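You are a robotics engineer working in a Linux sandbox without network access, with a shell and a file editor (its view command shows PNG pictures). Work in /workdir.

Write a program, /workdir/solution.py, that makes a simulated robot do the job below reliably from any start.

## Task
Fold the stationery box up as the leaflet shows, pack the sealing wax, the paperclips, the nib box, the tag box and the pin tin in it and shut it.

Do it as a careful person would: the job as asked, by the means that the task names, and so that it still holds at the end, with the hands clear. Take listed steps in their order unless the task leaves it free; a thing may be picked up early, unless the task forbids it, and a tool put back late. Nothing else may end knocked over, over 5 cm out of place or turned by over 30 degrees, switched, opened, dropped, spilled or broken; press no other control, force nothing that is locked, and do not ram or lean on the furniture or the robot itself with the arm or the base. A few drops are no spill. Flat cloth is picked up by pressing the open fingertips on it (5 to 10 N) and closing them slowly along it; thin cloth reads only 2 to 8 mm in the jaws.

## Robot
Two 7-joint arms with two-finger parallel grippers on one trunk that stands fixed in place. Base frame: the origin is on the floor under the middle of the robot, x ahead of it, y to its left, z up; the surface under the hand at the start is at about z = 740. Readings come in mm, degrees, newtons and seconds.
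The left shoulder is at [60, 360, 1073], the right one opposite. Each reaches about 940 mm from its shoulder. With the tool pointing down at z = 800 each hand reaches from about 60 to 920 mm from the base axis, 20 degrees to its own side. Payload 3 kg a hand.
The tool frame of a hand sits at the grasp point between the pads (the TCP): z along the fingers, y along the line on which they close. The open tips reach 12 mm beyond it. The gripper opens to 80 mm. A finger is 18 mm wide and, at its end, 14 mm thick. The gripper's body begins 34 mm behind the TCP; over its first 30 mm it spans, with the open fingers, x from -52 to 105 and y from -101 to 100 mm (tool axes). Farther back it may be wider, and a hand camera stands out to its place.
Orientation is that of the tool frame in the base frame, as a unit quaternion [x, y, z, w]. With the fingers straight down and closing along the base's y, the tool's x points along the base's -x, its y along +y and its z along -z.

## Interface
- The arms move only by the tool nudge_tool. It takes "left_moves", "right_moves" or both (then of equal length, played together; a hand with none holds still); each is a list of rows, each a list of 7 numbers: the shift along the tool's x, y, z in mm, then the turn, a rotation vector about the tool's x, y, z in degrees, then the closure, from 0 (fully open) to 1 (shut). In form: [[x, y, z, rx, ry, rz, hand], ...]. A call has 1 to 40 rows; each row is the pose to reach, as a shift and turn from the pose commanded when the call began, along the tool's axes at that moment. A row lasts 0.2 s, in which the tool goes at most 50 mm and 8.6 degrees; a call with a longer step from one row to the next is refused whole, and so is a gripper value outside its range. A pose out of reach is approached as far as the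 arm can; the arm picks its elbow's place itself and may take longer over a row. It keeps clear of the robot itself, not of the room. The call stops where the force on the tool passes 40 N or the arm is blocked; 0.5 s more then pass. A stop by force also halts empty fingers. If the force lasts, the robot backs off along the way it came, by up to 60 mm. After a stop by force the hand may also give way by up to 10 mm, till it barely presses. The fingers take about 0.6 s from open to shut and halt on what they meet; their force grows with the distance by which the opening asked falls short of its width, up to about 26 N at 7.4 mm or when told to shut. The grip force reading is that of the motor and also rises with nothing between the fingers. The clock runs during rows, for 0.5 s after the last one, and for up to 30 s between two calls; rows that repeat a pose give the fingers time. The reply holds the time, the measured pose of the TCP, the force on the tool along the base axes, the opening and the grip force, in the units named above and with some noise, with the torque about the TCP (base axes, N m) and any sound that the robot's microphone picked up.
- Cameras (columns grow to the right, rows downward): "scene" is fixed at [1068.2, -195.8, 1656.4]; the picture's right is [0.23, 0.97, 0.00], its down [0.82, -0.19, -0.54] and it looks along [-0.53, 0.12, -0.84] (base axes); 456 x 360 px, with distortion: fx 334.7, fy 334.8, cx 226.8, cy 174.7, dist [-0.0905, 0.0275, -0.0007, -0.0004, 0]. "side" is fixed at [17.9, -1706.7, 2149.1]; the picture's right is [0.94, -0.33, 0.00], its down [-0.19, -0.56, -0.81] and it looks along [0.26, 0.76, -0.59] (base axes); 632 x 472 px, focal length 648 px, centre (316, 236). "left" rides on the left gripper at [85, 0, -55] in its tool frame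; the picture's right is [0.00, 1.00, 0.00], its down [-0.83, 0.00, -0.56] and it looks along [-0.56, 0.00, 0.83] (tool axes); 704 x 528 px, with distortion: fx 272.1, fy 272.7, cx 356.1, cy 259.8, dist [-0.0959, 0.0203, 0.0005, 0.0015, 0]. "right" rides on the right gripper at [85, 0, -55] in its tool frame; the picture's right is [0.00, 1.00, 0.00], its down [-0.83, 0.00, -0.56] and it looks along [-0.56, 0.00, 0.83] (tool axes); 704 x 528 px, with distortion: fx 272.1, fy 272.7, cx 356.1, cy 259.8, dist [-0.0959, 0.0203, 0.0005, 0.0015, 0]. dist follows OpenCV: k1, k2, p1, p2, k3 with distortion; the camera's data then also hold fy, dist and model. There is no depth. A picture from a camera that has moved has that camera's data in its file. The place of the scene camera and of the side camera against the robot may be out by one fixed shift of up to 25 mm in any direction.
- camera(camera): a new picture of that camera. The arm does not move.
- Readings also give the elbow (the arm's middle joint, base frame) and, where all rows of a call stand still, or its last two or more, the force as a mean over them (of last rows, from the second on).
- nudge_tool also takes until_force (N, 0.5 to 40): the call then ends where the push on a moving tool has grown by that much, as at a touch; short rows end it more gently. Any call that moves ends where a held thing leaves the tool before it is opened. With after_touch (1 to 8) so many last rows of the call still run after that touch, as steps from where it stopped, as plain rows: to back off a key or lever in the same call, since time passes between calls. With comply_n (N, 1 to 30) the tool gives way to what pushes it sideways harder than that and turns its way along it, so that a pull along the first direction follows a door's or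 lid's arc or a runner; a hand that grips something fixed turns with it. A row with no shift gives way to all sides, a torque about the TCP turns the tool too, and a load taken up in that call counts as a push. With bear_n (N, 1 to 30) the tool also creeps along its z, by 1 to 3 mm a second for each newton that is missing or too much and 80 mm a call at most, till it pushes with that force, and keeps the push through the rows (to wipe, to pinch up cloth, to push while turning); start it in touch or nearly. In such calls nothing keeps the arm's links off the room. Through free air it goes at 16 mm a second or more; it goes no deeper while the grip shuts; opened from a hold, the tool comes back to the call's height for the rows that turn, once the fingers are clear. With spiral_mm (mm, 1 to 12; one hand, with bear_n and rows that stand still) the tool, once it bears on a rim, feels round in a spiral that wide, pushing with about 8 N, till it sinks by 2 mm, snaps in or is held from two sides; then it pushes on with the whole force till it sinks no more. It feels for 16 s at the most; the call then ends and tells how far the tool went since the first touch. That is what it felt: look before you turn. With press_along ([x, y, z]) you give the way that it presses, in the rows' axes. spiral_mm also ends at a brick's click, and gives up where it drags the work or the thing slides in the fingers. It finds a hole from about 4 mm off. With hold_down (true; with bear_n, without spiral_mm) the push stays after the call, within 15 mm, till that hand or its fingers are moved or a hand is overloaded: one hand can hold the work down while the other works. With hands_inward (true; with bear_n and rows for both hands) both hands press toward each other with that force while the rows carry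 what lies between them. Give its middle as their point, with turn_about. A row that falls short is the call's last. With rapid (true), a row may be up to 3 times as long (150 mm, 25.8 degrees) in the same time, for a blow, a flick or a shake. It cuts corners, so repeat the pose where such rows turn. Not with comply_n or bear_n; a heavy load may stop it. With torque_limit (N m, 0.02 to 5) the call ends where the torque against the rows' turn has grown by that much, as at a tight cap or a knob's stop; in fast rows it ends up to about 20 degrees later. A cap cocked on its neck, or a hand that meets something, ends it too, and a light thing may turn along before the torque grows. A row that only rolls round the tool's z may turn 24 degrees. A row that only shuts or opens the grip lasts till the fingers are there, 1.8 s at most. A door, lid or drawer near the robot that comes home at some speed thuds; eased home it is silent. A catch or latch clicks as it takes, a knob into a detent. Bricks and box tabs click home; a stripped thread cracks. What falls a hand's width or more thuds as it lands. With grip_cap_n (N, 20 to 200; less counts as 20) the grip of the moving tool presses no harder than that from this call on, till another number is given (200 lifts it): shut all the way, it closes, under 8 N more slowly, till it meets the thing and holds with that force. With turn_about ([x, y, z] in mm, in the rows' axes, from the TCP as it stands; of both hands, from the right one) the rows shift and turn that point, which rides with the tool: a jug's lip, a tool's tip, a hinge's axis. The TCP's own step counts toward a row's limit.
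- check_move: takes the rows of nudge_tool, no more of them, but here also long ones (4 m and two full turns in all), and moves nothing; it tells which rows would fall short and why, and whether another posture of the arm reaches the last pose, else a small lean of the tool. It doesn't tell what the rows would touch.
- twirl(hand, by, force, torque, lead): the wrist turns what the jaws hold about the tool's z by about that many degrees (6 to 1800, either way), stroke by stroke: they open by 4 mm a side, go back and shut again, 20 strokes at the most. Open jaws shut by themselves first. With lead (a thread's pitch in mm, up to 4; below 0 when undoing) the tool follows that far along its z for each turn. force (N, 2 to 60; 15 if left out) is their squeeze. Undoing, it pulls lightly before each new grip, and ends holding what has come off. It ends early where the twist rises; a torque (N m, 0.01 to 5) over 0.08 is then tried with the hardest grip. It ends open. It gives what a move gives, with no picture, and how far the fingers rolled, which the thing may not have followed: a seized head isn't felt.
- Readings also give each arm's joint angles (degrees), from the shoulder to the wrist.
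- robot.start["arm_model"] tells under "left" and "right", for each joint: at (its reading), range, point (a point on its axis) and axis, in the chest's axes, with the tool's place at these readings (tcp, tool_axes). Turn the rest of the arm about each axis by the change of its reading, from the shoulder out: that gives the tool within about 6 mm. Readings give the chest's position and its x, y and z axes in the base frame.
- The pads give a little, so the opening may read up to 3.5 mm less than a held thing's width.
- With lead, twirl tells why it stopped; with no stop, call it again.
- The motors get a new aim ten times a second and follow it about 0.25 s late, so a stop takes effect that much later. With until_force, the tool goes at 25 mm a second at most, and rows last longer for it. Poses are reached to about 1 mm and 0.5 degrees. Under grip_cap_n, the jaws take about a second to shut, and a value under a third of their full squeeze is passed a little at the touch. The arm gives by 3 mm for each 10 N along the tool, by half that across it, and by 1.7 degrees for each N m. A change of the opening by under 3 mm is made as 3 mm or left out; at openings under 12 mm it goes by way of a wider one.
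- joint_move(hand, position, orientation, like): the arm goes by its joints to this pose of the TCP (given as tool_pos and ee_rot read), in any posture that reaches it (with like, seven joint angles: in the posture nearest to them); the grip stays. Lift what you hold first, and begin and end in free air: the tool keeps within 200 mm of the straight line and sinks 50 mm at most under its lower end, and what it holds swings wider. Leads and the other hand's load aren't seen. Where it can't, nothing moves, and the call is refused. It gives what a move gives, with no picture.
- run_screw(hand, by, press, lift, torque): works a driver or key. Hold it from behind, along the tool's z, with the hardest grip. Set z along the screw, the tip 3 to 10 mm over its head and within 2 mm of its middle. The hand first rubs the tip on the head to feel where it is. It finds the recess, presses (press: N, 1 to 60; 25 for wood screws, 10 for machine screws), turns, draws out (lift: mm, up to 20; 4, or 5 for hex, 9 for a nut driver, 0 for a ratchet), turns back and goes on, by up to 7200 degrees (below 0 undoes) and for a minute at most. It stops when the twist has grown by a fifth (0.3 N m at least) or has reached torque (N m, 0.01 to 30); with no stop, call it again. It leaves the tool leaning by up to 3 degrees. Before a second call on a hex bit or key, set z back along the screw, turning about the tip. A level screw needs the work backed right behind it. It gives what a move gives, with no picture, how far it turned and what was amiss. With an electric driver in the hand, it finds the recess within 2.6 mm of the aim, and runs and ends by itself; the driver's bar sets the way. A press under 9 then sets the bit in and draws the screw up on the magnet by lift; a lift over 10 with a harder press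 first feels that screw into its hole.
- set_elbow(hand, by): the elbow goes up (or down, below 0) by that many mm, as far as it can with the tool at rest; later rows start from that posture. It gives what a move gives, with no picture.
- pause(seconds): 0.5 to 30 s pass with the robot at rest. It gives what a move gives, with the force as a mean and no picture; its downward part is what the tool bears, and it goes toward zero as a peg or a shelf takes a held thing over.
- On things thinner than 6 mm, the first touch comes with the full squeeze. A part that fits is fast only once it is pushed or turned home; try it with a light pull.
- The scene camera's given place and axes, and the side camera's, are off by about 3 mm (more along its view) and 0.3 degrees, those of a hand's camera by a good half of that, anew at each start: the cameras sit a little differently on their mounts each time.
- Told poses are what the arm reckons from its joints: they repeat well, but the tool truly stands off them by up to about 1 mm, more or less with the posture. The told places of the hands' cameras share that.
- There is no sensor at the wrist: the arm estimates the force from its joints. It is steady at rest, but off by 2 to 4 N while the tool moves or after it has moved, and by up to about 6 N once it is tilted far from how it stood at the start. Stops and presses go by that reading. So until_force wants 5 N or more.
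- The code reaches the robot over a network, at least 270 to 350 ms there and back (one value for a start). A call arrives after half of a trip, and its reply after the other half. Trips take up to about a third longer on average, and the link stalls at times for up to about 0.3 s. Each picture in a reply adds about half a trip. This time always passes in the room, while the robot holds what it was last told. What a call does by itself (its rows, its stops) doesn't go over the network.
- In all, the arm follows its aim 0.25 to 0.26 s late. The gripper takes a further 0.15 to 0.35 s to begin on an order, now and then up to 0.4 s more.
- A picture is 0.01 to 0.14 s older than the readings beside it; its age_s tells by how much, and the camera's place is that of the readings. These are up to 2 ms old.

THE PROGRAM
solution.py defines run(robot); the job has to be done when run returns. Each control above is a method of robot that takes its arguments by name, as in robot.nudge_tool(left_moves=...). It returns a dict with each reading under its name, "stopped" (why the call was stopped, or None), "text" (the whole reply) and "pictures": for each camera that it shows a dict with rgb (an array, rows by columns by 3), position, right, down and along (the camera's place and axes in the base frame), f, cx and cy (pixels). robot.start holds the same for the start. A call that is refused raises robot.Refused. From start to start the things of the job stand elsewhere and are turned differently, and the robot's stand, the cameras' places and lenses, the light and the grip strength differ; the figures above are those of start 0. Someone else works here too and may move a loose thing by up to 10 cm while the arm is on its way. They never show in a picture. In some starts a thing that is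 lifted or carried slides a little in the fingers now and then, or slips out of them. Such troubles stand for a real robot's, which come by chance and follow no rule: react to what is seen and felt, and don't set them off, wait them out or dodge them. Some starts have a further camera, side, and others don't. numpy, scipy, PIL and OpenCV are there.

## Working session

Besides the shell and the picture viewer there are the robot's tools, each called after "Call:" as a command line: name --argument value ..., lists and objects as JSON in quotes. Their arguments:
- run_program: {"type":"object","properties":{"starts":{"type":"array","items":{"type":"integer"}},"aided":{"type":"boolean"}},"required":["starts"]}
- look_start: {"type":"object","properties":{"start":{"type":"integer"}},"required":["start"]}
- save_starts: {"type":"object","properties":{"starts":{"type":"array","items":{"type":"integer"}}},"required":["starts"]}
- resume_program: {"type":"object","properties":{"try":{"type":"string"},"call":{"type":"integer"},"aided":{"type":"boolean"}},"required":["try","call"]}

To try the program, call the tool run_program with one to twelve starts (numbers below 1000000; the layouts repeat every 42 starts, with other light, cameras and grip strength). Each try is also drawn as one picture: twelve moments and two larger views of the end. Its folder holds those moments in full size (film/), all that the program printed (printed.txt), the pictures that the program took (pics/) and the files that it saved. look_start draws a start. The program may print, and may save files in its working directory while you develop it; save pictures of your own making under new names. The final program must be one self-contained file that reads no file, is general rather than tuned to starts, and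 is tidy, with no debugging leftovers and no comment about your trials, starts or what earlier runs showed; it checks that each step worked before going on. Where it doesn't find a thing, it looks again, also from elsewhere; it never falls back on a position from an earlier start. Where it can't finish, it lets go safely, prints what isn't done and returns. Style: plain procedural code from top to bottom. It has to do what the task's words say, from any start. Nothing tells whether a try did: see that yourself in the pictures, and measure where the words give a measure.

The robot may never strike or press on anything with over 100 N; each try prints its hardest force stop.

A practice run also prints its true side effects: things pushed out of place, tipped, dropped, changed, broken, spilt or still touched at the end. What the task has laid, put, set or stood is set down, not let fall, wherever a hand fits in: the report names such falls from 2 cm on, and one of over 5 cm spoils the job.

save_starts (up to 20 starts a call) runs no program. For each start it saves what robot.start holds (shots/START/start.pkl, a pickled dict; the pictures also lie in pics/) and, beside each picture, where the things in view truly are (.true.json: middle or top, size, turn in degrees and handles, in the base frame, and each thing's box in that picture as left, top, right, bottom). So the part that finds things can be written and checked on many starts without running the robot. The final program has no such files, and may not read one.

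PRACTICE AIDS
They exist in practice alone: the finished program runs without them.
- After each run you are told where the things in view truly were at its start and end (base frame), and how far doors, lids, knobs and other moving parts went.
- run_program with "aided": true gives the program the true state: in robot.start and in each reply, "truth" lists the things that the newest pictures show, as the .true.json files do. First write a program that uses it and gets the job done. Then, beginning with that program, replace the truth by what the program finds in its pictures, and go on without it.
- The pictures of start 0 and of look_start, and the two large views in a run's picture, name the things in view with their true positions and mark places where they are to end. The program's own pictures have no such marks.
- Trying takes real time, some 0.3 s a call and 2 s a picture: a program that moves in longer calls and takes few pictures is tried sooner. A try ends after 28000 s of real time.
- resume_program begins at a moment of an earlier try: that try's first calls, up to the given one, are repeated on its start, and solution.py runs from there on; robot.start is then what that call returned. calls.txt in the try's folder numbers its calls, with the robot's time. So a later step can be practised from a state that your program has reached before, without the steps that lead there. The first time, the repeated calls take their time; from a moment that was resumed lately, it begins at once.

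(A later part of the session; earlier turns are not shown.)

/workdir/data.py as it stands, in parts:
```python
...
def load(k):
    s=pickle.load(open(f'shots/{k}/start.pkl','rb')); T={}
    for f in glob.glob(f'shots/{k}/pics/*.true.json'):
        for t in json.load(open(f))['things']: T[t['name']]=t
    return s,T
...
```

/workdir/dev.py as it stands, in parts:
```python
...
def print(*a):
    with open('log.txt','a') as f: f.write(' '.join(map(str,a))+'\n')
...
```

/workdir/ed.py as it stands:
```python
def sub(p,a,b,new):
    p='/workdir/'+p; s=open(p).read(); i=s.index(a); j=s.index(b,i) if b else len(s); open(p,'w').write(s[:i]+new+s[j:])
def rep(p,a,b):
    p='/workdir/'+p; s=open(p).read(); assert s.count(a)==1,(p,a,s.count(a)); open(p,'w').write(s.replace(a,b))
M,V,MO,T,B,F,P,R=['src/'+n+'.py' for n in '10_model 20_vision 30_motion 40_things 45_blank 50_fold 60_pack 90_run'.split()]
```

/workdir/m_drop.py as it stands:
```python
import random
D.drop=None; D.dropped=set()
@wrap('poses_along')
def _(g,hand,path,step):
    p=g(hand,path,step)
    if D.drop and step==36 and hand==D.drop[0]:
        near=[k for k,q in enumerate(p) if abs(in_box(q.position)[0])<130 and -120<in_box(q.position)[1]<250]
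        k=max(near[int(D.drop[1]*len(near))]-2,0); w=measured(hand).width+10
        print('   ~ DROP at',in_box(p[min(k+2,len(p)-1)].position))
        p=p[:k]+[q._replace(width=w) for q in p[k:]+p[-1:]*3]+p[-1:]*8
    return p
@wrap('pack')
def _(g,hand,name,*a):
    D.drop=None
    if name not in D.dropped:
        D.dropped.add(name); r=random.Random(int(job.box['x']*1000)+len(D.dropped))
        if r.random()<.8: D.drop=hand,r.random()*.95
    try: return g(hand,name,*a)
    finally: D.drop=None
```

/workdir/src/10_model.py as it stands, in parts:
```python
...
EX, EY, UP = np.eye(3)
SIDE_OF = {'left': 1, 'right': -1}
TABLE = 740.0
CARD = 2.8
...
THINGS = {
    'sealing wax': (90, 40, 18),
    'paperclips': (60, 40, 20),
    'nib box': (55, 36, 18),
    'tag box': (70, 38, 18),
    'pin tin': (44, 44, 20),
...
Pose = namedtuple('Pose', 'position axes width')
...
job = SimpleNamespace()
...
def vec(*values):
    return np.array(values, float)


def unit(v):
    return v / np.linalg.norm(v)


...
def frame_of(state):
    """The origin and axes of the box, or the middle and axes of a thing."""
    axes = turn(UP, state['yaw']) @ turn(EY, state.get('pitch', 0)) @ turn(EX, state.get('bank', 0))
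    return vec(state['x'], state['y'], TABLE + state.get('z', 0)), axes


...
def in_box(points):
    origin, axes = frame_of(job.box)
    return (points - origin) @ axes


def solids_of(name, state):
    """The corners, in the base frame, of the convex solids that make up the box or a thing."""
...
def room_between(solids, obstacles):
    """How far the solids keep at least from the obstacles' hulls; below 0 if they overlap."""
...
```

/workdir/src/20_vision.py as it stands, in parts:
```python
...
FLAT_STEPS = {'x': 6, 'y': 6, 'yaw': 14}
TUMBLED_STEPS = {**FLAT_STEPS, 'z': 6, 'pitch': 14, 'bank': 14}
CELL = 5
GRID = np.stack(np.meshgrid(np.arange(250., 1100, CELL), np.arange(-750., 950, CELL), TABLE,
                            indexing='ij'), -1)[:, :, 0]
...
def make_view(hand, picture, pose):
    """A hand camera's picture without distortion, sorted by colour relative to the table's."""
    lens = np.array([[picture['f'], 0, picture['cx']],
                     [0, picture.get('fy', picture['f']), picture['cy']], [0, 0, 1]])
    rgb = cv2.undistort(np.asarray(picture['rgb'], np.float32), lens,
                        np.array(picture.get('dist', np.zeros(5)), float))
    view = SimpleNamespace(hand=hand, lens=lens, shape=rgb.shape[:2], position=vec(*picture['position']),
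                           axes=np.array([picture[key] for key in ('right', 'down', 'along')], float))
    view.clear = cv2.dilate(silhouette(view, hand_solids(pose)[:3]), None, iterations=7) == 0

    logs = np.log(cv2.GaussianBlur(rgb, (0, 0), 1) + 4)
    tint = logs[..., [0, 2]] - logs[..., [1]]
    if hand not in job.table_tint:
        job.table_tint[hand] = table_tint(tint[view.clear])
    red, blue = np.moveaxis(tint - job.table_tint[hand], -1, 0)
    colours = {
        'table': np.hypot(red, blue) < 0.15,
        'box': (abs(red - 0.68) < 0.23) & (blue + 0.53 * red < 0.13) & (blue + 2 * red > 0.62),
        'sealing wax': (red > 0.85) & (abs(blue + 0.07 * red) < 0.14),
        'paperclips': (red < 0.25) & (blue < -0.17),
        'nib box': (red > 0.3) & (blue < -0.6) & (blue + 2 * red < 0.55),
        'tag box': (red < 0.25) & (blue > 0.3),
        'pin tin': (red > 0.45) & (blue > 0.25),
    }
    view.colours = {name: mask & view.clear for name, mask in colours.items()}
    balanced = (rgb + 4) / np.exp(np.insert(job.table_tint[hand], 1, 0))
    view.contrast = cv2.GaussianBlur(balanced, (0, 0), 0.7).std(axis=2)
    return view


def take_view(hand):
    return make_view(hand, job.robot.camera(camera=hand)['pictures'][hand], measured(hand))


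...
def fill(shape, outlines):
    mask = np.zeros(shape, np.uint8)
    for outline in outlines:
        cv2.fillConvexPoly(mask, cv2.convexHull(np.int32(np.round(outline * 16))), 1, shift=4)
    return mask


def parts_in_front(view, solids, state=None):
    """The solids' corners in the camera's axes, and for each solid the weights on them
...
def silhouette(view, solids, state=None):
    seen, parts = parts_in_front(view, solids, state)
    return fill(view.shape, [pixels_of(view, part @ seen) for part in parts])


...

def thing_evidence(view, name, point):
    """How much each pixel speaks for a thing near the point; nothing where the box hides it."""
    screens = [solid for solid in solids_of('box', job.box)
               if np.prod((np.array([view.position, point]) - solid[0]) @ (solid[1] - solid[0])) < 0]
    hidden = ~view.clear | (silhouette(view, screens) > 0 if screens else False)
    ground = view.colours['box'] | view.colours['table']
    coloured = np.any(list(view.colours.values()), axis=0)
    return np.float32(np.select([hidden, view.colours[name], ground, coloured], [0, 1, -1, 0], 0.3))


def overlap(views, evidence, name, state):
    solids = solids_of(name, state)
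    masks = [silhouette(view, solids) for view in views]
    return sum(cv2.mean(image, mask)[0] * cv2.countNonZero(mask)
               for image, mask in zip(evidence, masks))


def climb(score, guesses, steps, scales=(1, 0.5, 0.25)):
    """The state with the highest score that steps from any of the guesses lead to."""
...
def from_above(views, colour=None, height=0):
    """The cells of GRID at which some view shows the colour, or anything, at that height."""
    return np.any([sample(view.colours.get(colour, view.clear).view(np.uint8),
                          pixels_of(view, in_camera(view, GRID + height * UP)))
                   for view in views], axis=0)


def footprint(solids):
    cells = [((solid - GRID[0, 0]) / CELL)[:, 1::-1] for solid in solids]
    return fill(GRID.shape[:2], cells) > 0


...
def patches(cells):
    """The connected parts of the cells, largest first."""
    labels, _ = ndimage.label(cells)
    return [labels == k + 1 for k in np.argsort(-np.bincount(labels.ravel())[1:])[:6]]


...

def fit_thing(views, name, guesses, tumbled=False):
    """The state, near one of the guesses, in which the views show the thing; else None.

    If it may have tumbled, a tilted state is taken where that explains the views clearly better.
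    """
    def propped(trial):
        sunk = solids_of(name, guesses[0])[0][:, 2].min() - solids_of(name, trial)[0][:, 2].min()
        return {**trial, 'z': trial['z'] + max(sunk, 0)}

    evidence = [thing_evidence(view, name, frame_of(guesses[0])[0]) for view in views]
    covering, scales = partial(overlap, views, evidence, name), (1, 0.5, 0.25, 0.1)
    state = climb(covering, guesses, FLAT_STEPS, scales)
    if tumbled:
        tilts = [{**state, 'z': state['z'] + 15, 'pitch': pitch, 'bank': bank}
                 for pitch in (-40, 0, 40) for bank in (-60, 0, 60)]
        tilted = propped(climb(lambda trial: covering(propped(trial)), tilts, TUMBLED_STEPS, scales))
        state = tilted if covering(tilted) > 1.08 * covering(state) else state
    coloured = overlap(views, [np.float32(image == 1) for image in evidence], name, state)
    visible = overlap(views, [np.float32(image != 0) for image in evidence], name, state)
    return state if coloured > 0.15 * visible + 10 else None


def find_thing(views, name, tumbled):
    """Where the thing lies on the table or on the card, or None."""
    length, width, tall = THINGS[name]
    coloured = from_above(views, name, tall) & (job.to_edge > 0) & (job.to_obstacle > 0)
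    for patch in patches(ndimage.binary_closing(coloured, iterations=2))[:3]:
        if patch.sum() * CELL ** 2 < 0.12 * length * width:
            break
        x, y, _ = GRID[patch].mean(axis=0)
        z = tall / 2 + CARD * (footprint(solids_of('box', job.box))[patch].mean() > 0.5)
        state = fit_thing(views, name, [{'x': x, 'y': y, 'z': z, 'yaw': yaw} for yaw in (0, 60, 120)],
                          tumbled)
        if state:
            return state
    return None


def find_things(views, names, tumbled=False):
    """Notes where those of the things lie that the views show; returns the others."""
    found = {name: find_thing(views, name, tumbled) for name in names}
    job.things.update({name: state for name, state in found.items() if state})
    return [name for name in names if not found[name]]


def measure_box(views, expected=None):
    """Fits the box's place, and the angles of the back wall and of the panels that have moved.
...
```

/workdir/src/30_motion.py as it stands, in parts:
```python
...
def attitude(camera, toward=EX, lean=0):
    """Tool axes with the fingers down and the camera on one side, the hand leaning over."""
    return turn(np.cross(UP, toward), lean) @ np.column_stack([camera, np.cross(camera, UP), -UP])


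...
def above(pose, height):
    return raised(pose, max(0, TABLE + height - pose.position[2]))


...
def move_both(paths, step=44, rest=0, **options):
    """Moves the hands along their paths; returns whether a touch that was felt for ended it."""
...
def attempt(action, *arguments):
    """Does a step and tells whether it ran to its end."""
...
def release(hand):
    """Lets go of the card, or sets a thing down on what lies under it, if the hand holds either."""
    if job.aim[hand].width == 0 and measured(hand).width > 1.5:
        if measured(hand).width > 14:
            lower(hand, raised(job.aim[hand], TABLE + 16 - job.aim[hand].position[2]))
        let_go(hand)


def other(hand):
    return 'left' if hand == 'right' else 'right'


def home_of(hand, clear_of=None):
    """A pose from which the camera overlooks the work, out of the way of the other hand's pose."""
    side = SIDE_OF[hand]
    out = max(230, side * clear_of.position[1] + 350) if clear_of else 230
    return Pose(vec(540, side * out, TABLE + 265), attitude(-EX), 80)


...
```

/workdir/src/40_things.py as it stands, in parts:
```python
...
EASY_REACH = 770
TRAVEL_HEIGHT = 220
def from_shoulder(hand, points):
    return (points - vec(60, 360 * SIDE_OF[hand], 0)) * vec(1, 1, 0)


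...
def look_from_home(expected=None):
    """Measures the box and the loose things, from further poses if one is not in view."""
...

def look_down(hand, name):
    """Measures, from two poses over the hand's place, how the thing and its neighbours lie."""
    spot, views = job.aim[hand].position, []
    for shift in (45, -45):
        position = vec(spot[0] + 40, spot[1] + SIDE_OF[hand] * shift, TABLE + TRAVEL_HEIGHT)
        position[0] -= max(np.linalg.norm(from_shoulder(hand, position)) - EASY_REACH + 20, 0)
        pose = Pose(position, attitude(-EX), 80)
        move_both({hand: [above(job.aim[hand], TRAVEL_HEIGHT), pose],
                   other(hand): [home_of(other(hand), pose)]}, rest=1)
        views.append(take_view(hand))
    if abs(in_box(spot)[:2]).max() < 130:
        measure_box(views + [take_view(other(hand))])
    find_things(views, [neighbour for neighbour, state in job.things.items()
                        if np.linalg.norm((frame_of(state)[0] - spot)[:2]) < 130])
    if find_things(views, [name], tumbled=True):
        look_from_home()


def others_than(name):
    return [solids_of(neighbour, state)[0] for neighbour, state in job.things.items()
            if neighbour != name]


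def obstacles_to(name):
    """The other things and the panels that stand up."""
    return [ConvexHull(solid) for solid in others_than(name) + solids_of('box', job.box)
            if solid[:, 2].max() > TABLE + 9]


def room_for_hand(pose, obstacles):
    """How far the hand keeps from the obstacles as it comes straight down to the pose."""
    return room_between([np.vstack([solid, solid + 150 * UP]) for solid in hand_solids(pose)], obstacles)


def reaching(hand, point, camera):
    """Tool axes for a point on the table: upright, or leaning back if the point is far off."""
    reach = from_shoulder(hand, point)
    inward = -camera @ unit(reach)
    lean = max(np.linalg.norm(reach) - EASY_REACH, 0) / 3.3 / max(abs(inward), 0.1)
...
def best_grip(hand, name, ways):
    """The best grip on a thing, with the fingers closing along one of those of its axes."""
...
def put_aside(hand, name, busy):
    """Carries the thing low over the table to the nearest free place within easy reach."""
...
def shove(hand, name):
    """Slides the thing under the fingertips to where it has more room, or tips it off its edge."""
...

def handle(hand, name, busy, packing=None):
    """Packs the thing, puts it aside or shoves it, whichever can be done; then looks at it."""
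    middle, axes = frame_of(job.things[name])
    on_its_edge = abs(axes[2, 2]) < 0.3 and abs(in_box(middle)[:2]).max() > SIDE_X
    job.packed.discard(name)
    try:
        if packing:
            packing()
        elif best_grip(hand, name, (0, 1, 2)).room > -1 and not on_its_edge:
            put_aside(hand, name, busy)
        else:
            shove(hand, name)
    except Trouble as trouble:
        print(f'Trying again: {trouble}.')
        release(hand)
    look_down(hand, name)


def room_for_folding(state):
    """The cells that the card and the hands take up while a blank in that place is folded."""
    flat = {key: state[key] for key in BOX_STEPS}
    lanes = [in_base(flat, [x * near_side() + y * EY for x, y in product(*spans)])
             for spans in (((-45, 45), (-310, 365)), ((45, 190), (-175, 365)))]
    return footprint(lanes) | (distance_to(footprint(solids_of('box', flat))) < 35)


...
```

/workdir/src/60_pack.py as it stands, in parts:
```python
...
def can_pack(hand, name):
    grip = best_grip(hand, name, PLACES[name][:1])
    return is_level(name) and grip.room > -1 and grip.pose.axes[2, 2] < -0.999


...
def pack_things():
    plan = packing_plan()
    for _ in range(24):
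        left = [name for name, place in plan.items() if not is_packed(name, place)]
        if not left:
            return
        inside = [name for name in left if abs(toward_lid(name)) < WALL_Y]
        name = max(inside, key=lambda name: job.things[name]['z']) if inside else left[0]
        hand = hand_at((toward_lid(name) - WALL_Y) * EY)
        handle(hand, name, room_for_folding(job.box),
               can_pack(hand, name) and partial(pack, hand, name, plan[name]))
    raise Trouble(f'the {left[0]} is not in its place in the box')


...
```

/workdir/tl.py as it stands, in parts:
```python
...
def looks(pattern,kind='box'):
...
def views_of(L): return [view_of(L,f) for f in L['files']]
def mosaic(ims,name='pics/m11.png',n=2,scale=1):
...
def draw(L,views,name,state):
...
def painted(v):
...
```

View /workdir/pics/m12.png

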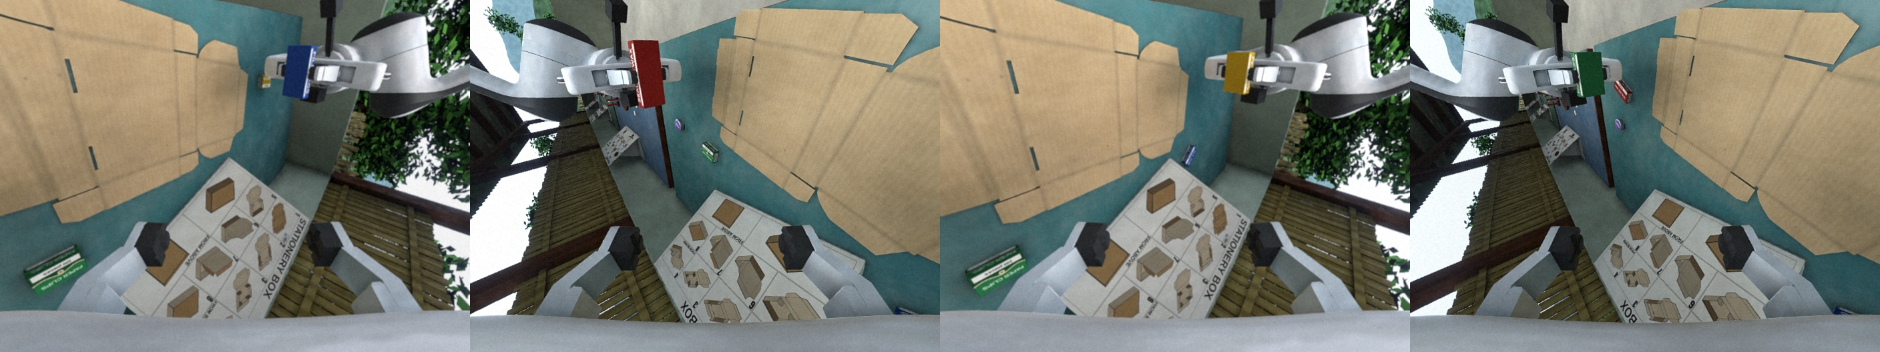

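```bash
cd /workdir && cp -r src src_091 && python3 - <<'E'
from ed import *
rep(V,'''    view.colours = {name: mask & view.clear for name, mask in colours.items()}
''','''    colours['bare'] = (~np.any(list(colours.values()), axis=0)
                       & ~ndimage.binary_dilation(colours['table'] | colours['box']))
    view.colours = {name: mask & view.clear for name, mask in colours.items()}
''')
sub(V,'def thing_evidence','def overlap','''def others_than(name):
    return [solids_of(neighbour, state)[0] for neighbour, state in job.things.items()
            if neighbour != name]


def thing_evidence(view, name, point):
    """How much each pixel speaks for a thing near the point; nothing where the box hides it."""
    screens = [solid for solid in solids_of('box', job.box)
               if np.prod((np.array([view.position, point]) - solid[0]) @ (solid[1] - solid[0])) < 0]
    bare = view.colours['bare']
    return np.float32(np.select(*zip(
        (silhouette(view, screens) > 0, 0),
        (view.colours[name], 1),
        (bare & (silhouette(view, others_than(name)) > 0), 0.1),
        (bare, 0.7),
        (view.colours['box'] | view.colours['table'], -1),
        (np.any(list(view.colours.values()), axis=0), -0.3))))


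''')
sub(T,'def others_than','def obstacles_to','')
rep(V,'''    seen, parts = parts_in_front(view, solids, state)
    return fill(''','''    seen, parts = parts_in_front(view, solids, state) if solids else (None, [])
    return fill(''')
sub(V,'def fit_thing','def find_things','''def fit_thing(views, name, guesses, tumbled=False):
    """The state, near one of the guesses, in which the views show the thing; else None.

    If it may have tumbled, a tilted or higher state is taken where that explains the views better.
    """
    def propped(trial):
        sunk = solids_of(name, guesses[0])[0][:, 2].min() - solids_of(name, trial)[0][:, 2].min()
        return {**trial, 'z': trial['z'] + max(sunk, 0)}

    evidence = [thing_evidence(view, name, frame_of(guesses[0])[0]) for view in views]
    covering, scales = partial(overlap, views, evidence, name), (1, 0.5, 0.25, 0.1)
    state = climb(covering, guesses, FLAT_STEPS, scales)
    if tumbled:
        tilts = [{**state, 'z': state['z'] + 18, 'pitch': pitch, 'bank': bank}
                 for pitch in (-45, 0, 45) for bank in (-60, 0, 60)]
        tilted = propped(climb(lambda trial: covering(propped(trial)), tilts, TUMBLED_STEPS, scales))
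        job.dbg = covering(tilted) / max(covering(state), 1), tilted
        state = tilted if covering(tilted) > 1.08 * covering(state) else state
    least = 0.5 if name == 'pin tin' else 0.9
    coloured = overlap(views, [np.float32(image > least) for image in evidence], name, state)
    visible = overlap(views, [np.float32(image != 0) for image in evidence], name, state)
    return state if coloured > 0.15 * visible + 10 else None


def find_thing(views, name, tumbled):
    """Where the thing lies, or None. A tin that has turned over shows only bare metal."""
    length, width, tall = THINGS[name]
    cells, free = length * width / CELL ** 2, (job.to_edge > 0) & (job.to_obstacle > 0)
    coloured = ndimage.binary_closing(from_above(views, name, tall) & free, iterations=2)
    spots = [patch for patch in patches(coloured)[:3] if patch.sum() > 0.12 * cells]
    if name == 'pin tin' and name in job.things:
        bare = ndimage.binary_opening(from_above(views, 'bare', tall), np.ones((5, 5)))
        spots += [patch for patch in patches(bare) if patch.sum() < 2.5 * cells and free[patch].all()]
    for patch in spots:
        x, y, _ = GRID[patch].mean(axis=0)
        z = tall / 2 + CARD * (footprint(solids_of('box', job.box))[patch].mean() > 0.5)
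        state = fit_thing(views, name, [{'x': x, 'y': y, 'z': z, 'yaw': yaw} for yaw in (0, 60, 120)],
                          tumbled)
        if state:
            return state
    return None


''')
E
cat > tt.py <<'E'
"""replays tumbled thing looks: tt.py pattern [calls]"""
from tl import *
from multiprocessing import Pool
def one(d):
    only=list(map(int,sys.argv[2:])); ims=[]; out=[]; errs=[]
    third={L['n']:L for L in looks(d[5:],'box') if len(L['pics'])==3}
    st=pickle.load(open(d+'/states.pkl','rb')); st=list(st.values())[0]; job.to_edge=np.float64(st['to_edge']); job.to_obstacle=np.float64(st['to_obstacle'])
    for L in looks(d[5:],'things'):
        if (only and L['n'] not in only) or not L.get('tumbled'): continue
        job.box=L['box']; job.things=dict(L['things']); L3=third.get(L['n'],L); vs=views_of(L3); name=L['names'][0]
        s=find_thing(vs,name,True); t=L['truth'].get(name)
        if not s or not t: out.append(f"{d[5:]} {L['n']} {name} none {bool(s)}"); continue
        tl=lambda s:np.degrees(np.arccos(min(abs(frame_of(s)[1][2,2]),1))); tt=min(t['tilt'],180-t['tilt'])
        e=np.array([*(frame_of(s)[0]-t['centre']),tl(s)-tt]); r,f=getattr(job,'dbg',(1,s))
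        if tt>3 or t['centre'][2]>756 or abs(e).max()>2.5 or r>1.04: out.append(f"{d[5:]} {L['n']} {name} true z{t['centre'][2]-740:.0f} t{tt} err{e} ratio {r:.3f} free{np.array([*(frame_of(f)[0]-t['centre']),tl(f)-tt])}")
        else: errs.append([*e[:2],r])
        if only: ims+=draw(L3,vs,name,s)+[painted(v) for v in vs]
    if ims: mosaic(ims,n=3,scale=.75)
    return out,errs
if __name__=='__main__':
    cv2.setNumThreads(0)
    R=Pool(4).map(one,[d for p in sys.argv[1].split(',') for d in sorted(glob.glob('runs/'+p))])
    print('\n'.join(l for o,_ in R for l in o)); E=np.array([e for _,es in R for e in es])
    if len(E): print(len(E),'others: rms',np.sqrt((E[:,:2]**2).mean(0)))
E
nproc; time python3 tt.py '081*,082*,085*,091*'
```

```text
2
082_start8 24 sealing wax true z9 t0 err[-0.6 0.3 0.0 0.0] ratio 1.043 free[-0.6 0.3 4.5 9.2]
091_start22 44 sealing wax true z9 t0 err[-0.9 1.3 0.0 0.0] ratio 1.040 free[-1.2 0.7 6.3 15.4]
091_start22 61 nib box true z9 t0 err[-0.4 0.6 0.0 0.0] ratio 1.041 free[-0.4 0.6 3.2 10.0]
091_start38 407 pin tin true z31 t0 err[3.1 -5.7 -18.2 0.0] ratio 1.042 free[-1.4 -1.2 -2.6 5.3]
091_start38 417 pin tin true z24 t49 err[-3.8 0.2 -11.2 -49.0] ratio 1.011 free[-6.8 1.4 2.4 5.9]
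091_start38 427 pin tin true z24 t47 err[-3.5 -1.5 -11.2 -47.0] ratio 1.024 free[-7.1 -1.5 2.9 15.8]
091_start38 436 pin tin true z24 t47 err[-3.8 -1.2 -11.2 -47.0] ratio 0.999 free[-3.8 -2.7 1.7 -0.3]
091_start38 445 pin tin true z24 t47 err[-3.3 -1.1 -11.2 -47.0] ratio 1.019 free[-3.3 -2.6 1.9 1.6]
091_start38 454 pin tin true z24 t47 err[-3.7 -1.3 -11.2 -47.0] ratio 1.004 free[-3.7 -2.8 1.7 -0.3]
091_start38 463 pin tin true z24 t47 err[-4.0 -0.9 -11.2 -47.0] ratio 1.007 free[-4.0 -2.4 1.1 -3.9]
091_start38 472 pin tin true z24 t47 err[-3.8 -1.2 -11.2 -47.0] ratio 1.017 free[-3.8 -2.7 1.7 -0.2]
091_start38 481 pin tin true z24 t47 err[-4.0 -1.2 -11.2 -47.0] ratio 1.001 free[-4.0 -1.2 -11.2 -47.0]
091_start38 490 pin tin true z24 t47 err[-3.7 -1.2 -11.2 -47.0] ratio 1.000 free[-3.7 -1.2 -11.2 -47.0]
091_start38 499 pin tin true z24 t47 err[-3.8 -1.8 -11.2 -47.0] ratio 1.001 free[-3.8 -3.0 1.5 -1.7]
091_start38 508 pin tin true z24 t47 err[-3.8 -0.6 -11.2 -47.0] ratio 1.009 free[-3.8 -3.0 1.5 -1.6]
091_start38 517 pin tin true z24 t47 err[-3.7 -1.4 -11.2 -47.0] ratio 1.014 free[-3.7 -2.9 1.7 0.0]
091_start38 526 pin tin true z24 t47 err[-4.1 -1.1 -11.2 -47.0] ratio 0.999 free[-3.5 -2.6 1.8 1.0]
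091_start38 535 pin tin true z24 t47 err[-3.3 -1.0 -11.2 -47.0] ratio 1.017 free[-3.3 -2.5 1.9 1.6]
091_start38 544 pin tin true z24 t47 err[-3.7 -1.3 -11.2 -47.0] ratio 1.015 free[-3.1 -2.8 1.9 1.5]
091_start38 553 pin tin true z24 t47 err[-3.8 -1.1 -11.2 -47.0] ratio 0.995 free[-3.8 -2.6 1.4 -2.0]
091_start38 562 pin tin true z24 t47 err[-3.6 -1.5 -11.2 -47.0] ratio 1.009 free[-3.6 -2.1 1.7 -0.3]
091_start38 571 pin tin true z24 t47 err[-4.1 -1.9 -11.2 -47.0] ratio 1.004 free[-4.1 -1.9 -10.7 -45.6]
091_start38 580 pin tin true z24 t47 err[-3.6 -1.5 -11.2 -47.0] ratio 1.001 free[-3.6 -3.0 1.9 1.5]
091_start38 589 pin tin true z24 t47 err[-3.9 -1.2 -11.2 -47.0] ratio 1.004 free[-3.9 -1.2 -9.9 -43.5]
091_start38 598 pin tin true z24 t47 err[-3.5 -1.6 -11.2 -47.0] ratio 0.996 free[-3.5 -3.1 1.7 -0.3]
091_start6 339 tag box true z34 t54 err[6.8 -6.6 -5.4 -21.4] ratio 1.281 free[6.8 -6.6 -5.4 -21.4]
091_start6 389 pin tin true z23 t34 err[-0.4 -2.5 -10.2 -34.0] ratio 1.019 free[-1.9 0.5 -2.4 -10.7]
69 others: rms [0.9 0.8]
real	1m4.827s
user	1m40.766s
sys	0m0.502s
```

```bash
cd /workdir && python3 - <<'E'
from ed import *
sub(T,'def look_down','def obstacles_to','''def look_down(hand, name):
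    """Measures, from three poses around the hand's place, how the thing and its neighbours lie."""
    spot, views = job.aim[hand].position, []
    for ahead, outward in ((55, 0), (-30, -130), (-30, 140)):
        position = vec(spot[0] + ahead, spot[1] + SIDE_OF[hand] * outward, TABLE + TRAVEL_HEIGHT)
        reach = from_shoulder(hand, position)
        pose = Pose(position - reach + unit(reach) * np.clip(np.linalg.norm(reach), 340, EASY_REACH - 20),
                    attitude(-EX), 80)
        move_both({hand: [above(job.aim[hand], TRAVEL_HEIGHT), pose],
                   other(hand): [home_of(other(hand), pose)]}, rest=1)
        views.append(take_view(hand))
    if abs(in_box(spot)[:2]).max() < 130:
        measure_box(views)
    find_things(views, [neighbour for neighbour, state in job.things.items()
                        if np.linalg.norm((frame_of(state)[0] - spot)[:2]) < 130])
    if find_things(views, [name], tumbled=True):
        look_from_home()


''')
sub(T,'def obstacles_to','def room_for_hand','')
rep(V,'def thing_evidence','''def obstacles_to(name):
    """The other things and the panels that stand up."""
    return [ConvexHull(solid) for solid in others_than(name) + solids_of('box', job.box)
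            if solid[:, 2].max() > TABLE + 9]


def thing_evidence''')
rep(V,'''        state = tilted if covering(tilted) > 1.08 * covering(state) else state
''','''        crowded = room_between(solids_of(name, state), obstacles_to(name)) < -4
        state = tilted if crowded or covering(tilted) > 1.07 * covering(state) else state
''')
rep(T,'''    try:
        if packing:
            packing()
        elif best_grip(hand, name, (0, 1, 2)).room > -1 and not on_its_edge:
            put_aside(hand, name, busy)
        else:
            shove(hand, name)
    except Trouble as trouble:
        print(f'Trying again: {trouble}.')
        release(hand)
''','''    if place is not None and can_pack(hand, name):
        attempt(pack, hand, name, place)
    elif best_grip(hand, name, (0, 1, 2)).room > -1 and not on_its_edge:
        attempt(put_aside, hand, name, busy)
    else:
        attempt(shove, hand, name)
    release(hand)
''')
rep(T,'def handle(hand, name, busy, packing=None):\n    """Packs the thing, puts','def handle(hand, name, busy, place=None):\n    """Packs the thing, puts')
rep(P,'''        handle(hand, name, room_for_folding(job.box),
               can_pack(hand, name) and partial(pack, hand, name, plan[name]))
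''','''        handle(hand, name, room_for_folding(job.box), plan[name])
''')
E
./build.py main=m_drop.py
```

```text
long lines [833]
```

Call:
run_program --starts '[2,10,38,22]' --aided true

```text
start 2: the program ran to its end; ended at 964 s after 404 calls; force stops 1, the hardest at 44 N; side effects: none; picture: runs/093_start2/film.png
truly, at the start (base frame, mm): stationery box middle [592.0, 225.0, 741.0], turned 150.0 degrees; sealing wax middle [477.0, -208.0, 749.0], turned -53.0 degrees; stationery box inside top [592.0, 223.0, 743.0], turned 150.0 degrees; paperclips middle [641.0, -162.0, 750.0], turned 13.0 degrees; nib box middle [470.0, 564.0, 749.0], turned 7.0 degrees; tag box middle [613.0, 489.0, 749.0], turned -143.0 degrees; pin tin middle [534.0, -334.0, 750.0], turned -13.0 degrees; stationery box right front ear middle [542.0, 378.0, 741.0], turned to -0.0 degrees (shut 90.0, open 0.0); stationery box inner wall middle [672.0, 363.0, 741.0], turned to 0.0 degrees (shut 90.0, open 0.0); stationery box right side middle [488.0, 285.0, 741.0], turned to 0.0 degrees (shut 90.0, open 0.0); stationery box wall top middle [659.0, 340.0, 741.0], turned to -0.0 degrees (shut 90.0, open 0.0); stationery box front wall middle [645.0, 317.0, 741.0], turned to -0.0 degrees (shut 90.0, open 0.0); stationery box lid flap middle [441.0, -37.0, 741.0], turned to 0.0 degrees (shut 90.0, open 0.0); stationery box lid middle [489.0, 46.0, 741.0], turned to 0.0 degrees (shut 90.0, open 0.0); stationery box right lid wing middle [392.0, 99.0, 741.0], turned to 0.0 degrees (shut 90.0, open 0.0); stationery box right back ear middle [435.0, 194.0, 741.0], turned to 0.0 degrees (shut 90.0, open 0.0)
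truly, at the end (base frame, mm): stationery box middle [568.0, 121.0, 741.0], turned 180.0 degrees; sealing wax middle [440.0, -380.0, 749.0], turned -53.0 degrees; stationery box inside top [568.0, 120.0, 743.0], turned 180.0 degrees; paperclips middle [720.0, -280.0, 750.0], turned 13.0 degrees; nib box middle [470.0, 564.0, 749.0], turned 7.0 degrees; tag box middle [613.0, 489.0, 749.0], turned -143.0 degrees; pin tin middle [534.0, -334.0, 750.0], turned -13.0 degrees; stationery box lid flap middle [566.0, -148.0, 817.0], turned to 80.3 degrees (shut 90.0, open 0.0); stationery box wall top middle [568.0, 200.0, 790.0], turned to 80.0 degrees (shut 90.0, open 0.0); stationery box inner wall middle [568.0, 196.0, 767.0], turned to 99.0 degrees (shut 90.0, open 0.0); stationery box front wall middle [568.0, 203.0, 766.0], turned to 89.5 degrees (shut 90.0, open 0.0); stationery box right front ear middle [501.0, 200.0, 766.0], turned to 89.6 degrees (shut 90.0, open 0.0); stationery box left front ear middle [636.0, 199.0, 766.0], turned to 89.6 degrees (shut 90.0, open 0.0); stationery box right side middle [471.0, 122.0, 766.0], turned to 90.0 degrees (shut 90.0, open 0.0); stationery box right lid wing middle [475.0, -76.0, 789.0], turned to 89.7 degrees (shut 90.0, open 0.0); stationery box lid middle [567.0, -80.0, 771.0], turned to 16.9 degrees (shut 90.0, open 0.0)
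truly, parts that move: stationery box right front ear turns from 90 (shut) to 0 (open) degrees: -0 at the start, -26.1 to 148.9 on the way, 89.6 at the end; stationery box inner wall turns from 90 (shut) to 0 (open) degrees: 0 at the start, -0.3 to 111.8 on the way, 99 at the end; stationery box right side turns from 90 (shut) to 0 (open) degrees: 0 at the start, 0 to 147.3 on the way, 90 at the end; stationery box wall top turns from 90 (shut) to 0 (open) degrees: -0 at the start, -0.1 to 98.5 on the way, 80 at the end; stationery box front wall turns from 90 (shut) to 0 (open) degrees: -0 at the start, -0 to 90.6 on the way, 89.5 at the end; stationery box lid flap turns from 90 (shut) to 0 (open) degrees: 0 at the start, 0 to 136.7 on the way, 80.3 at the end; stationery box lid turns from 90 (shut) to 0 (open) degrees: 0 at the start, 0 to 78 on the way, 16.9 at the end; stationery box right lid wing turns from 90 (shut) to 0 (open) degrees: 0 at the start, 0 to 158.2 on the way, 89.7 at the end

start 10: the program ran to its end; ended at 1541 s after 651 calls; force stops 5, the hardest at 71 N; side effects: vr order tags was dropped, not set down; tag box was let fall 6 cm into its place; picture: runs/093_start10/film.png
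truly, at the start (base frame, mm): stationery box middle [576.0, 35.0, 741.0], turned -10.0 degrees; sealing wax middle [648.0, -473.0, 749.0], turned -16.0 degrees; stationery box inside top [577.0, 37.0, 743.0], turned -10.0 degrees; paperclips middle [671.0, -295.0, 750.0], turned -76.0 degrees; nib box middle [550.0, 429.0, 749.0], turned 77.0 degrees; tag box middle [752.0, 432.0, 749.0], turned -151.0 degrees; pin tin middle [546.0, -209.0, 750.0], turned -67.0 degrees; stationery box inner wall middle [549.0, -123.0, 741.0], turned to 0.0 degrees (shut 90.0, open 0.0); stationery box lid middle [612.0, 238.0, 741.0], turned to 0.0 degrees (shut 90.0, open 0.0); stationery box wall top middle [554.0, -96.0, 741.0], turned to -0.0 degrees (shut 90.0, open 0.0); stationery box lid flap middle [628.0, 333.0, 741.0], turned to 0.0 degrees (shut 90.0, open 0.0); stationery box left lid wing middle [503.0, 260.0, 741.0], turned to 0.0 degrees (shut 90.0, open 0.0); stationery box front wall middle [558.0, -69.0, 741.0], turned to -0.0 degrees (shut 90.0, open 0.0); stationery box right lid wing middle [721.0, 223.0, 741.0], turned to 0.0 degrees (shut 90.0, open 0.0); stationery box back wall middle [594.0, 139.0, 741.0], turned to -0.0 degrees (shut 90.0, open 0.0); stationery box right front ear middle [677.0, -91.0, 741.0], turned to -0.0 degrees (shut 90.0, open 0.0)
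truly, at the end (base frame, mm): stationery box middle [608.0, 4.0, 741.0], turned -3.0 degrees; sealing wax middle [571.0, 4.0, 752.0], turned -3.0 degrees; stationery box inside top [608.0, 6.0, 743.0], turned -3.0 degrees; paperclips middle [674.0, -330.0, 750.0], turned -75.0 degrees; nib box middle [528.0, -385.0, 758.0], turned 13.0 degrees; tag box middle [653.0, -26.0, 752.0], turned 86.0 degrees; pin tin middle [655.0, 41.0, 753.0], turned -27.0 degrees; stationery box lid flap middle [622.0, 233.0, 883.0], turned to 79.2 degrees (shut 90.0, open 0.0); stationery box left lid wing middle [526.0, 180.0, 834.0], turned to 89.8 degrees (shut 90.0, open 0.0); stationery box lid middle [619.0, 184.0, 817.0], turned to 5.3 degrees (shut 90.0, open 0.0); stationery box right lid wing middle [709.0, 169.0, 834.0], turned to 92.2 degrees (shut 90.0, open 0.0); stationery box wall top middle [603.0, -75.0, 790.0], turned to 81.1 degrees (shut 90.0, open 0.0); stationery box left back ear middle [544.0, 88.0, 765.0], turned to 85.7 degrees (shut 90.0, open 0.0); stationery box left front ear middle [536.0, -70.0, 765.0], turned to 89.6 degrees (shut 90.0, open 0.0); stationery box back wall middle [614.0, 105.0, 755.0], turned to 34.3 degrees (shut 90.0, open 0.0); stationery box front wall middle [603.0, -78.0, 766.0], turned to 89.5 degrees (shut 90.0, open 0.0)
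truly, parts that move: stationery box inner wall turns from 90 (shut) to 0 (open) degrees: 0 at the start, -0.5 to 110 on the way, 98 at the end; stationery box lid turns from 90 (shut) to 0 (open) degrees: 0 at the start, 0 to 20.7 on the way, 5.3 at the end; stationery box wall top turns from 90 (shut) to 0 (open) degrees: -0 at the start, -0.1 to 97.5 on the way, 81.1 at the end; stationery box lid flap turns from 90 (shut) to 0 (open) degrees: 0 at the start, 0 to 135.6 on the way, 79.2 at the end; stationery box left lid wing turns from 90 (shut) to 0 (open) degrees: 0 at the start, 0 to 161.6 on the way, 89.8 at the end; stationery box front wall turns from 90 (shut) to 0 (open) degrees: -0 at the start, -0 to 90.5 on the way, 89.5 at the end; stationery box right lid wing turns from 90 (shut) to 0 (open) degrees: 0 at the start, 0 to 156.8 on the way, 92.2 at the end; stationery box back wall turns from 90 (shut) to 0 (open) degrees: -0 at the start, -1.2 to 38.3 on the way, 34.3 at the end

start 38: the program ran to its end; ended at 1493 s after 637 calls; force stops 0; side effects: none; picture: runs/093_start38/film.png
truly, at the start (base frame, mm): stationery box middle [559.0, 320.0, 741.0], turned 170.0 degrees; sealing wax middle [617.0, -61.0, 749.0], turned 21.0 degrees; stationery box inside top [558.0, 319.0, 743.0], turned 170.0 degrees; paperclips middle [460.0, -64.0, 750.0], turned -83.0 degrees; nib box middle [658.0, 584.0, 749.0], turned -90.0 degrees; tag box middle [456.0, 565.0, 749.0], turned -29.0 degrees; pin tin middle [483.0, -297.0, 750.0], turned -143.0 degrees; stationery box lid flap middle [505.0, 23.0, 741.0], turned to 0.0 degrees (shut 90.0, open 0.0); stationery box right side middle [440.0, 342.0, 741.0], turned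 to 0.0 degrees (shut 90.0, open 0.0); stationery box lid middle [522.0, 117.0, 741.0], turned to 0.0 degrees (shut 90.0, open 0.0); stationery box right back ear middle [421.0, 238.0, 741.0], turned to 0.0 degrees (shut 90.0, open 0.0); stationery box left lid wing middle [630.0, 94.0, 741.0], turned to 0.0 degrees (shut 90.0, open 0.0); stationery box right front ear middle [459.0, 447.0, 741.0], turned to -0.0 degrees (shut 90.0, open 0.0); stationery box right lid wing middle [413.0, 134.0, 741.0], turned to 0.0 degrees (shut 90.0, open 0.0); stationery box back wall middle [540.0, 216.0, 741.0], turned to -0.0 degrees (shut 90.0, open 0.0); stationery box front wall middle [578.0, 424.0, 741.0], turned to -0.0 degrees (shut 90.0, open 0.0)
truly, at the end (base frame, mm): stationery box middle [666.0, 391.0, 741.0], turned -172.0 degrees; sealing wax middle [756.0, -210.0, 749.0], turned 22.0 degrees; stationery box inside top [667.0, 389.0, 743.0], turned -172.0 degrees; paperclips middle [570.0, -346.0, 750.0], turned -83.0 degrees; nib box middle [658.0, 584.0, 749.0], turned -90.0 degrees; tag box middle [722.0, 365.0, 752.0], turned 99.0 degrees; pin tin middle [693.0, 458.0, 765.0], turned -177.0 degrees; stationery box right lid wing middle [599.0, 206.0, 831.0], turned to 89.7 degrees (shut 90.0, open 0.0); stationery box lid flap middle [699.0, 159.0, 879.0], turned to 79.2 degrees (shut 90.0, open 0.0); stationery box lid middle [692.0, 210.0, 814.0], turned to 4.8 degrees (shut 90.0, open 0.0); stationery box right back ear middle [608.0, 301.0, 766.0], turned to 84.6 degrees (shut 90.0, open 0.0); stationery box right side middle [571.0, 377.0, 766.0], turned to 89.6 degrees (shut 90.0, open 0.0); stationery box back wall middle [680.0, 290.0, 755.0],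 turned to 32.9 degrees (shut 90.0, open 0.0); stationery box left lid wing middle [781.0, 231.0, 831.0], turned to 92.8 degrees (shut 90.0, open 0.0); stationery box left back ear middle [747.0, 320.0, 766.0], turned to 84.4 degrees (shut 90.0, open 0.0); stationery box right front ear middle [589.0, 459.0, 766.0], turned to 89.6 degrees (shut 90.0, open 0.0)
truly, parts that move: stationery box lid flap turns from 90 (shut) to 0 (open) degrees: 0 at the start, 0 to 135.8 on the way, 79.2 at the end; stationery box right side turns from 90 (shut) to 0 (open) degrees: 0 at the start, 0 to 147.5 on the way, 89.6 at the end; stationery box lid turns from 90 (shut) to 0 (open) degrees: 0 at the start, -0.1 to 20.5 on the way, 4.8 at the end; stationery box right back ear turns from 90 (shut) to 0 (open) degrees: 0 at the start, -31.3 to 143.7 on the way, 84.6 at the end; stationery box left lid wing turns from 90 (shut) to 0 (open) degrees: 0 at the start, 0 to 158.7 on the way, 92.8 at the end; stationery box right front ear turns from 90 (shut) to 0 (open) degrees: -0 at the start, -26.2 to 147.7 on the way, 89.6 at the end; stationery box right lid wing turns from 90 (shut) to 0 (open) degrees: 0 at the start, 0 to 156.9 on the way, 89.7 at the end; stationery box back wall turns from 90 (shut) to 0 (open) degrees: -0 at the start, -0.1 to 38.6 on the way, 32.9 at the end

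start 22: the program ran to its end; ended at 1630 s after 713 calls; force stops 0; side effects: vr order nibs was dropped, not set down; nib box was let fall 7 cm into its place; picture: runs/093_start22/film.png
truly, at the start (base frame, mm): stationery box middle [700.0, -35.0, 741.0], turned -12.0 degrees; sealing wax middle [564.0, -255.0, 749.0], turned 148.0 degrees; stationery box inside top [700.0, -33.0, 743.0], turned -12.0 degrees; paperclips middle [721.0, -416.0, 750.0], turned -105.0 degrees; nib box middle [564.0, 213.0, 749.0], turned -131.0 degrees; tag box middle [637.0, 330.0, 749.0], turned -32.0 degrees; pin tin middle [539.0, -340.0, 750.0], turned -161.0 degrees; stationery box inner wall middle [666.0, -191.0, 741.0], turned to 0.0 degrees (shut 90.0, open 0.0); stationery box left lid wing middle [636.0, 193.0, 741.0], turned to 0.0 degrees (shut 90.0, open 0.0); stationery box wall top middle [672.0, -165.0, 741.0], turned to -0.0 degrees (shut 90.0, open 0.0); stationery box left back ear middle [604.0, 93.0, 741.0], turned to 0.0 degrees (shut 90.0, open 0.0); stationery box front wall middle [678.0, -138.0, 741.0], turned to -0.0 degrees (shut 90.0, open 0.0); stationery box left front ear middle [559.0, -114.0, 741.0], turned to -0.0 degrees (shut 90.0, open 0.0); stationery box lid middle [743.0, 167.0, 741.0], turned to 0.0 degrees (shut 90.0, open 0.0); stationery box right front ear middle [795.0, -165.0, 741.0], turned to -0.0 degrees (shut 90.0, open 0.0); stationery box lid flap middle [764.0, 261.0, 741.0], turned to 0.0 degrees (shut 90.0, open 0.0)
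truly, at the end (base frame, mm): stationery box middle [582.0, -67.0, 741.0], turned -4.0 degrees; sealing wax middle [544.0, -64.0, 752.0], turned 177.0 degrees; stationery box inside top [582.0, -65.0, 743.0], turned -4.0 degrees; paperclips middle [550.0, -20.0, 753.0], turned -4.0 degrees; nib box middle [543.0, -108.0, 752.0], turned 176.0 degrees; tag box middle [625.0, -97.0, 752.0], turned 86.0 degrees; pin tin middle [658.0, -26.0, 753.0], turned 167.0 degrees; stationery box lid flap middle [598.0, 159.0, 887.0], turned to 78.3 degrees (shut 90.0, open 0.0); stationery box left lid wing middle [502.0, 108.0, 836.0], turned to 90.1 degrees (shut 90.0, open 0.0); stationery box lid middle [594.0, 111.0, 820.0], turned to 5.3 degrees (shut 90.0, open 0.0); stationery box wall top middle [577.0, -145.0, 790.0], turned to 80.0 degrees (shut 90.0, open 0.0); stationery box front wall middle [577.0, -149.0, 766.0], turned to 89.5 degrees (shut 90.0, open 0.0); stationery box inner wall middle [577.0, -142.0, 767.0], turned to 99.0 degrees (shut 90.0, open 0.0); stationery box left front ear middle [510.0, -141.0, 765.0], turned to 89.6 degrees (shut 90.0, open 0.0); stationery box right lid wing middle [684.0, 95.0, 836.0], turned to 95.6 degrees (shut 90.0, open 0.0); stationery box left side middle [486.0, -60.0, 766.0], turned to 90.2 degrees (shut 90.0, open 0.0)
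truly, parts that move: stationery box inner wall turns from 90 (shut) to 0 (open) degrees: 0 at the start, 0 to 111.4 on the way, 99 at the end; stationery box left lid wing turns from 90 (shut) to 0 (open) degrees: 0 at the start, 0 to 157.3 on the way, 90.1 at the end; stationery box wall top turns from 90 (shut) to 0 (open) degrees: -0 at the start, -0.1 to 98.4 on the way, 80 at the end; stationery box left back ear turns from 90 (shut) to 0 (open) degrees: 0 at the start, -31.1 to 149.7 on the way, 87.6 at the end; stationery box front wall turns from 90 (shut) to 0 (open) degrees: -0 at the start, -0 to 90.6 on the way, 89.5 at the end; stationery box left front ear turns from 90 (shut) to 0 (open) degrees: -0 at the start, -26.6 to 149.8 on the way, 89.6 at the end; stationery box lid turns from 90 (shut) to 0 (open) degrees: 0 at the start, 0 to 19.7 on the way, 5.3 at the end; stationery box right front ear turns from 90 (shut) to 0 (open) degrees: -0 at the start, -41 to 147.5 on the way, 89.6 at the end
```

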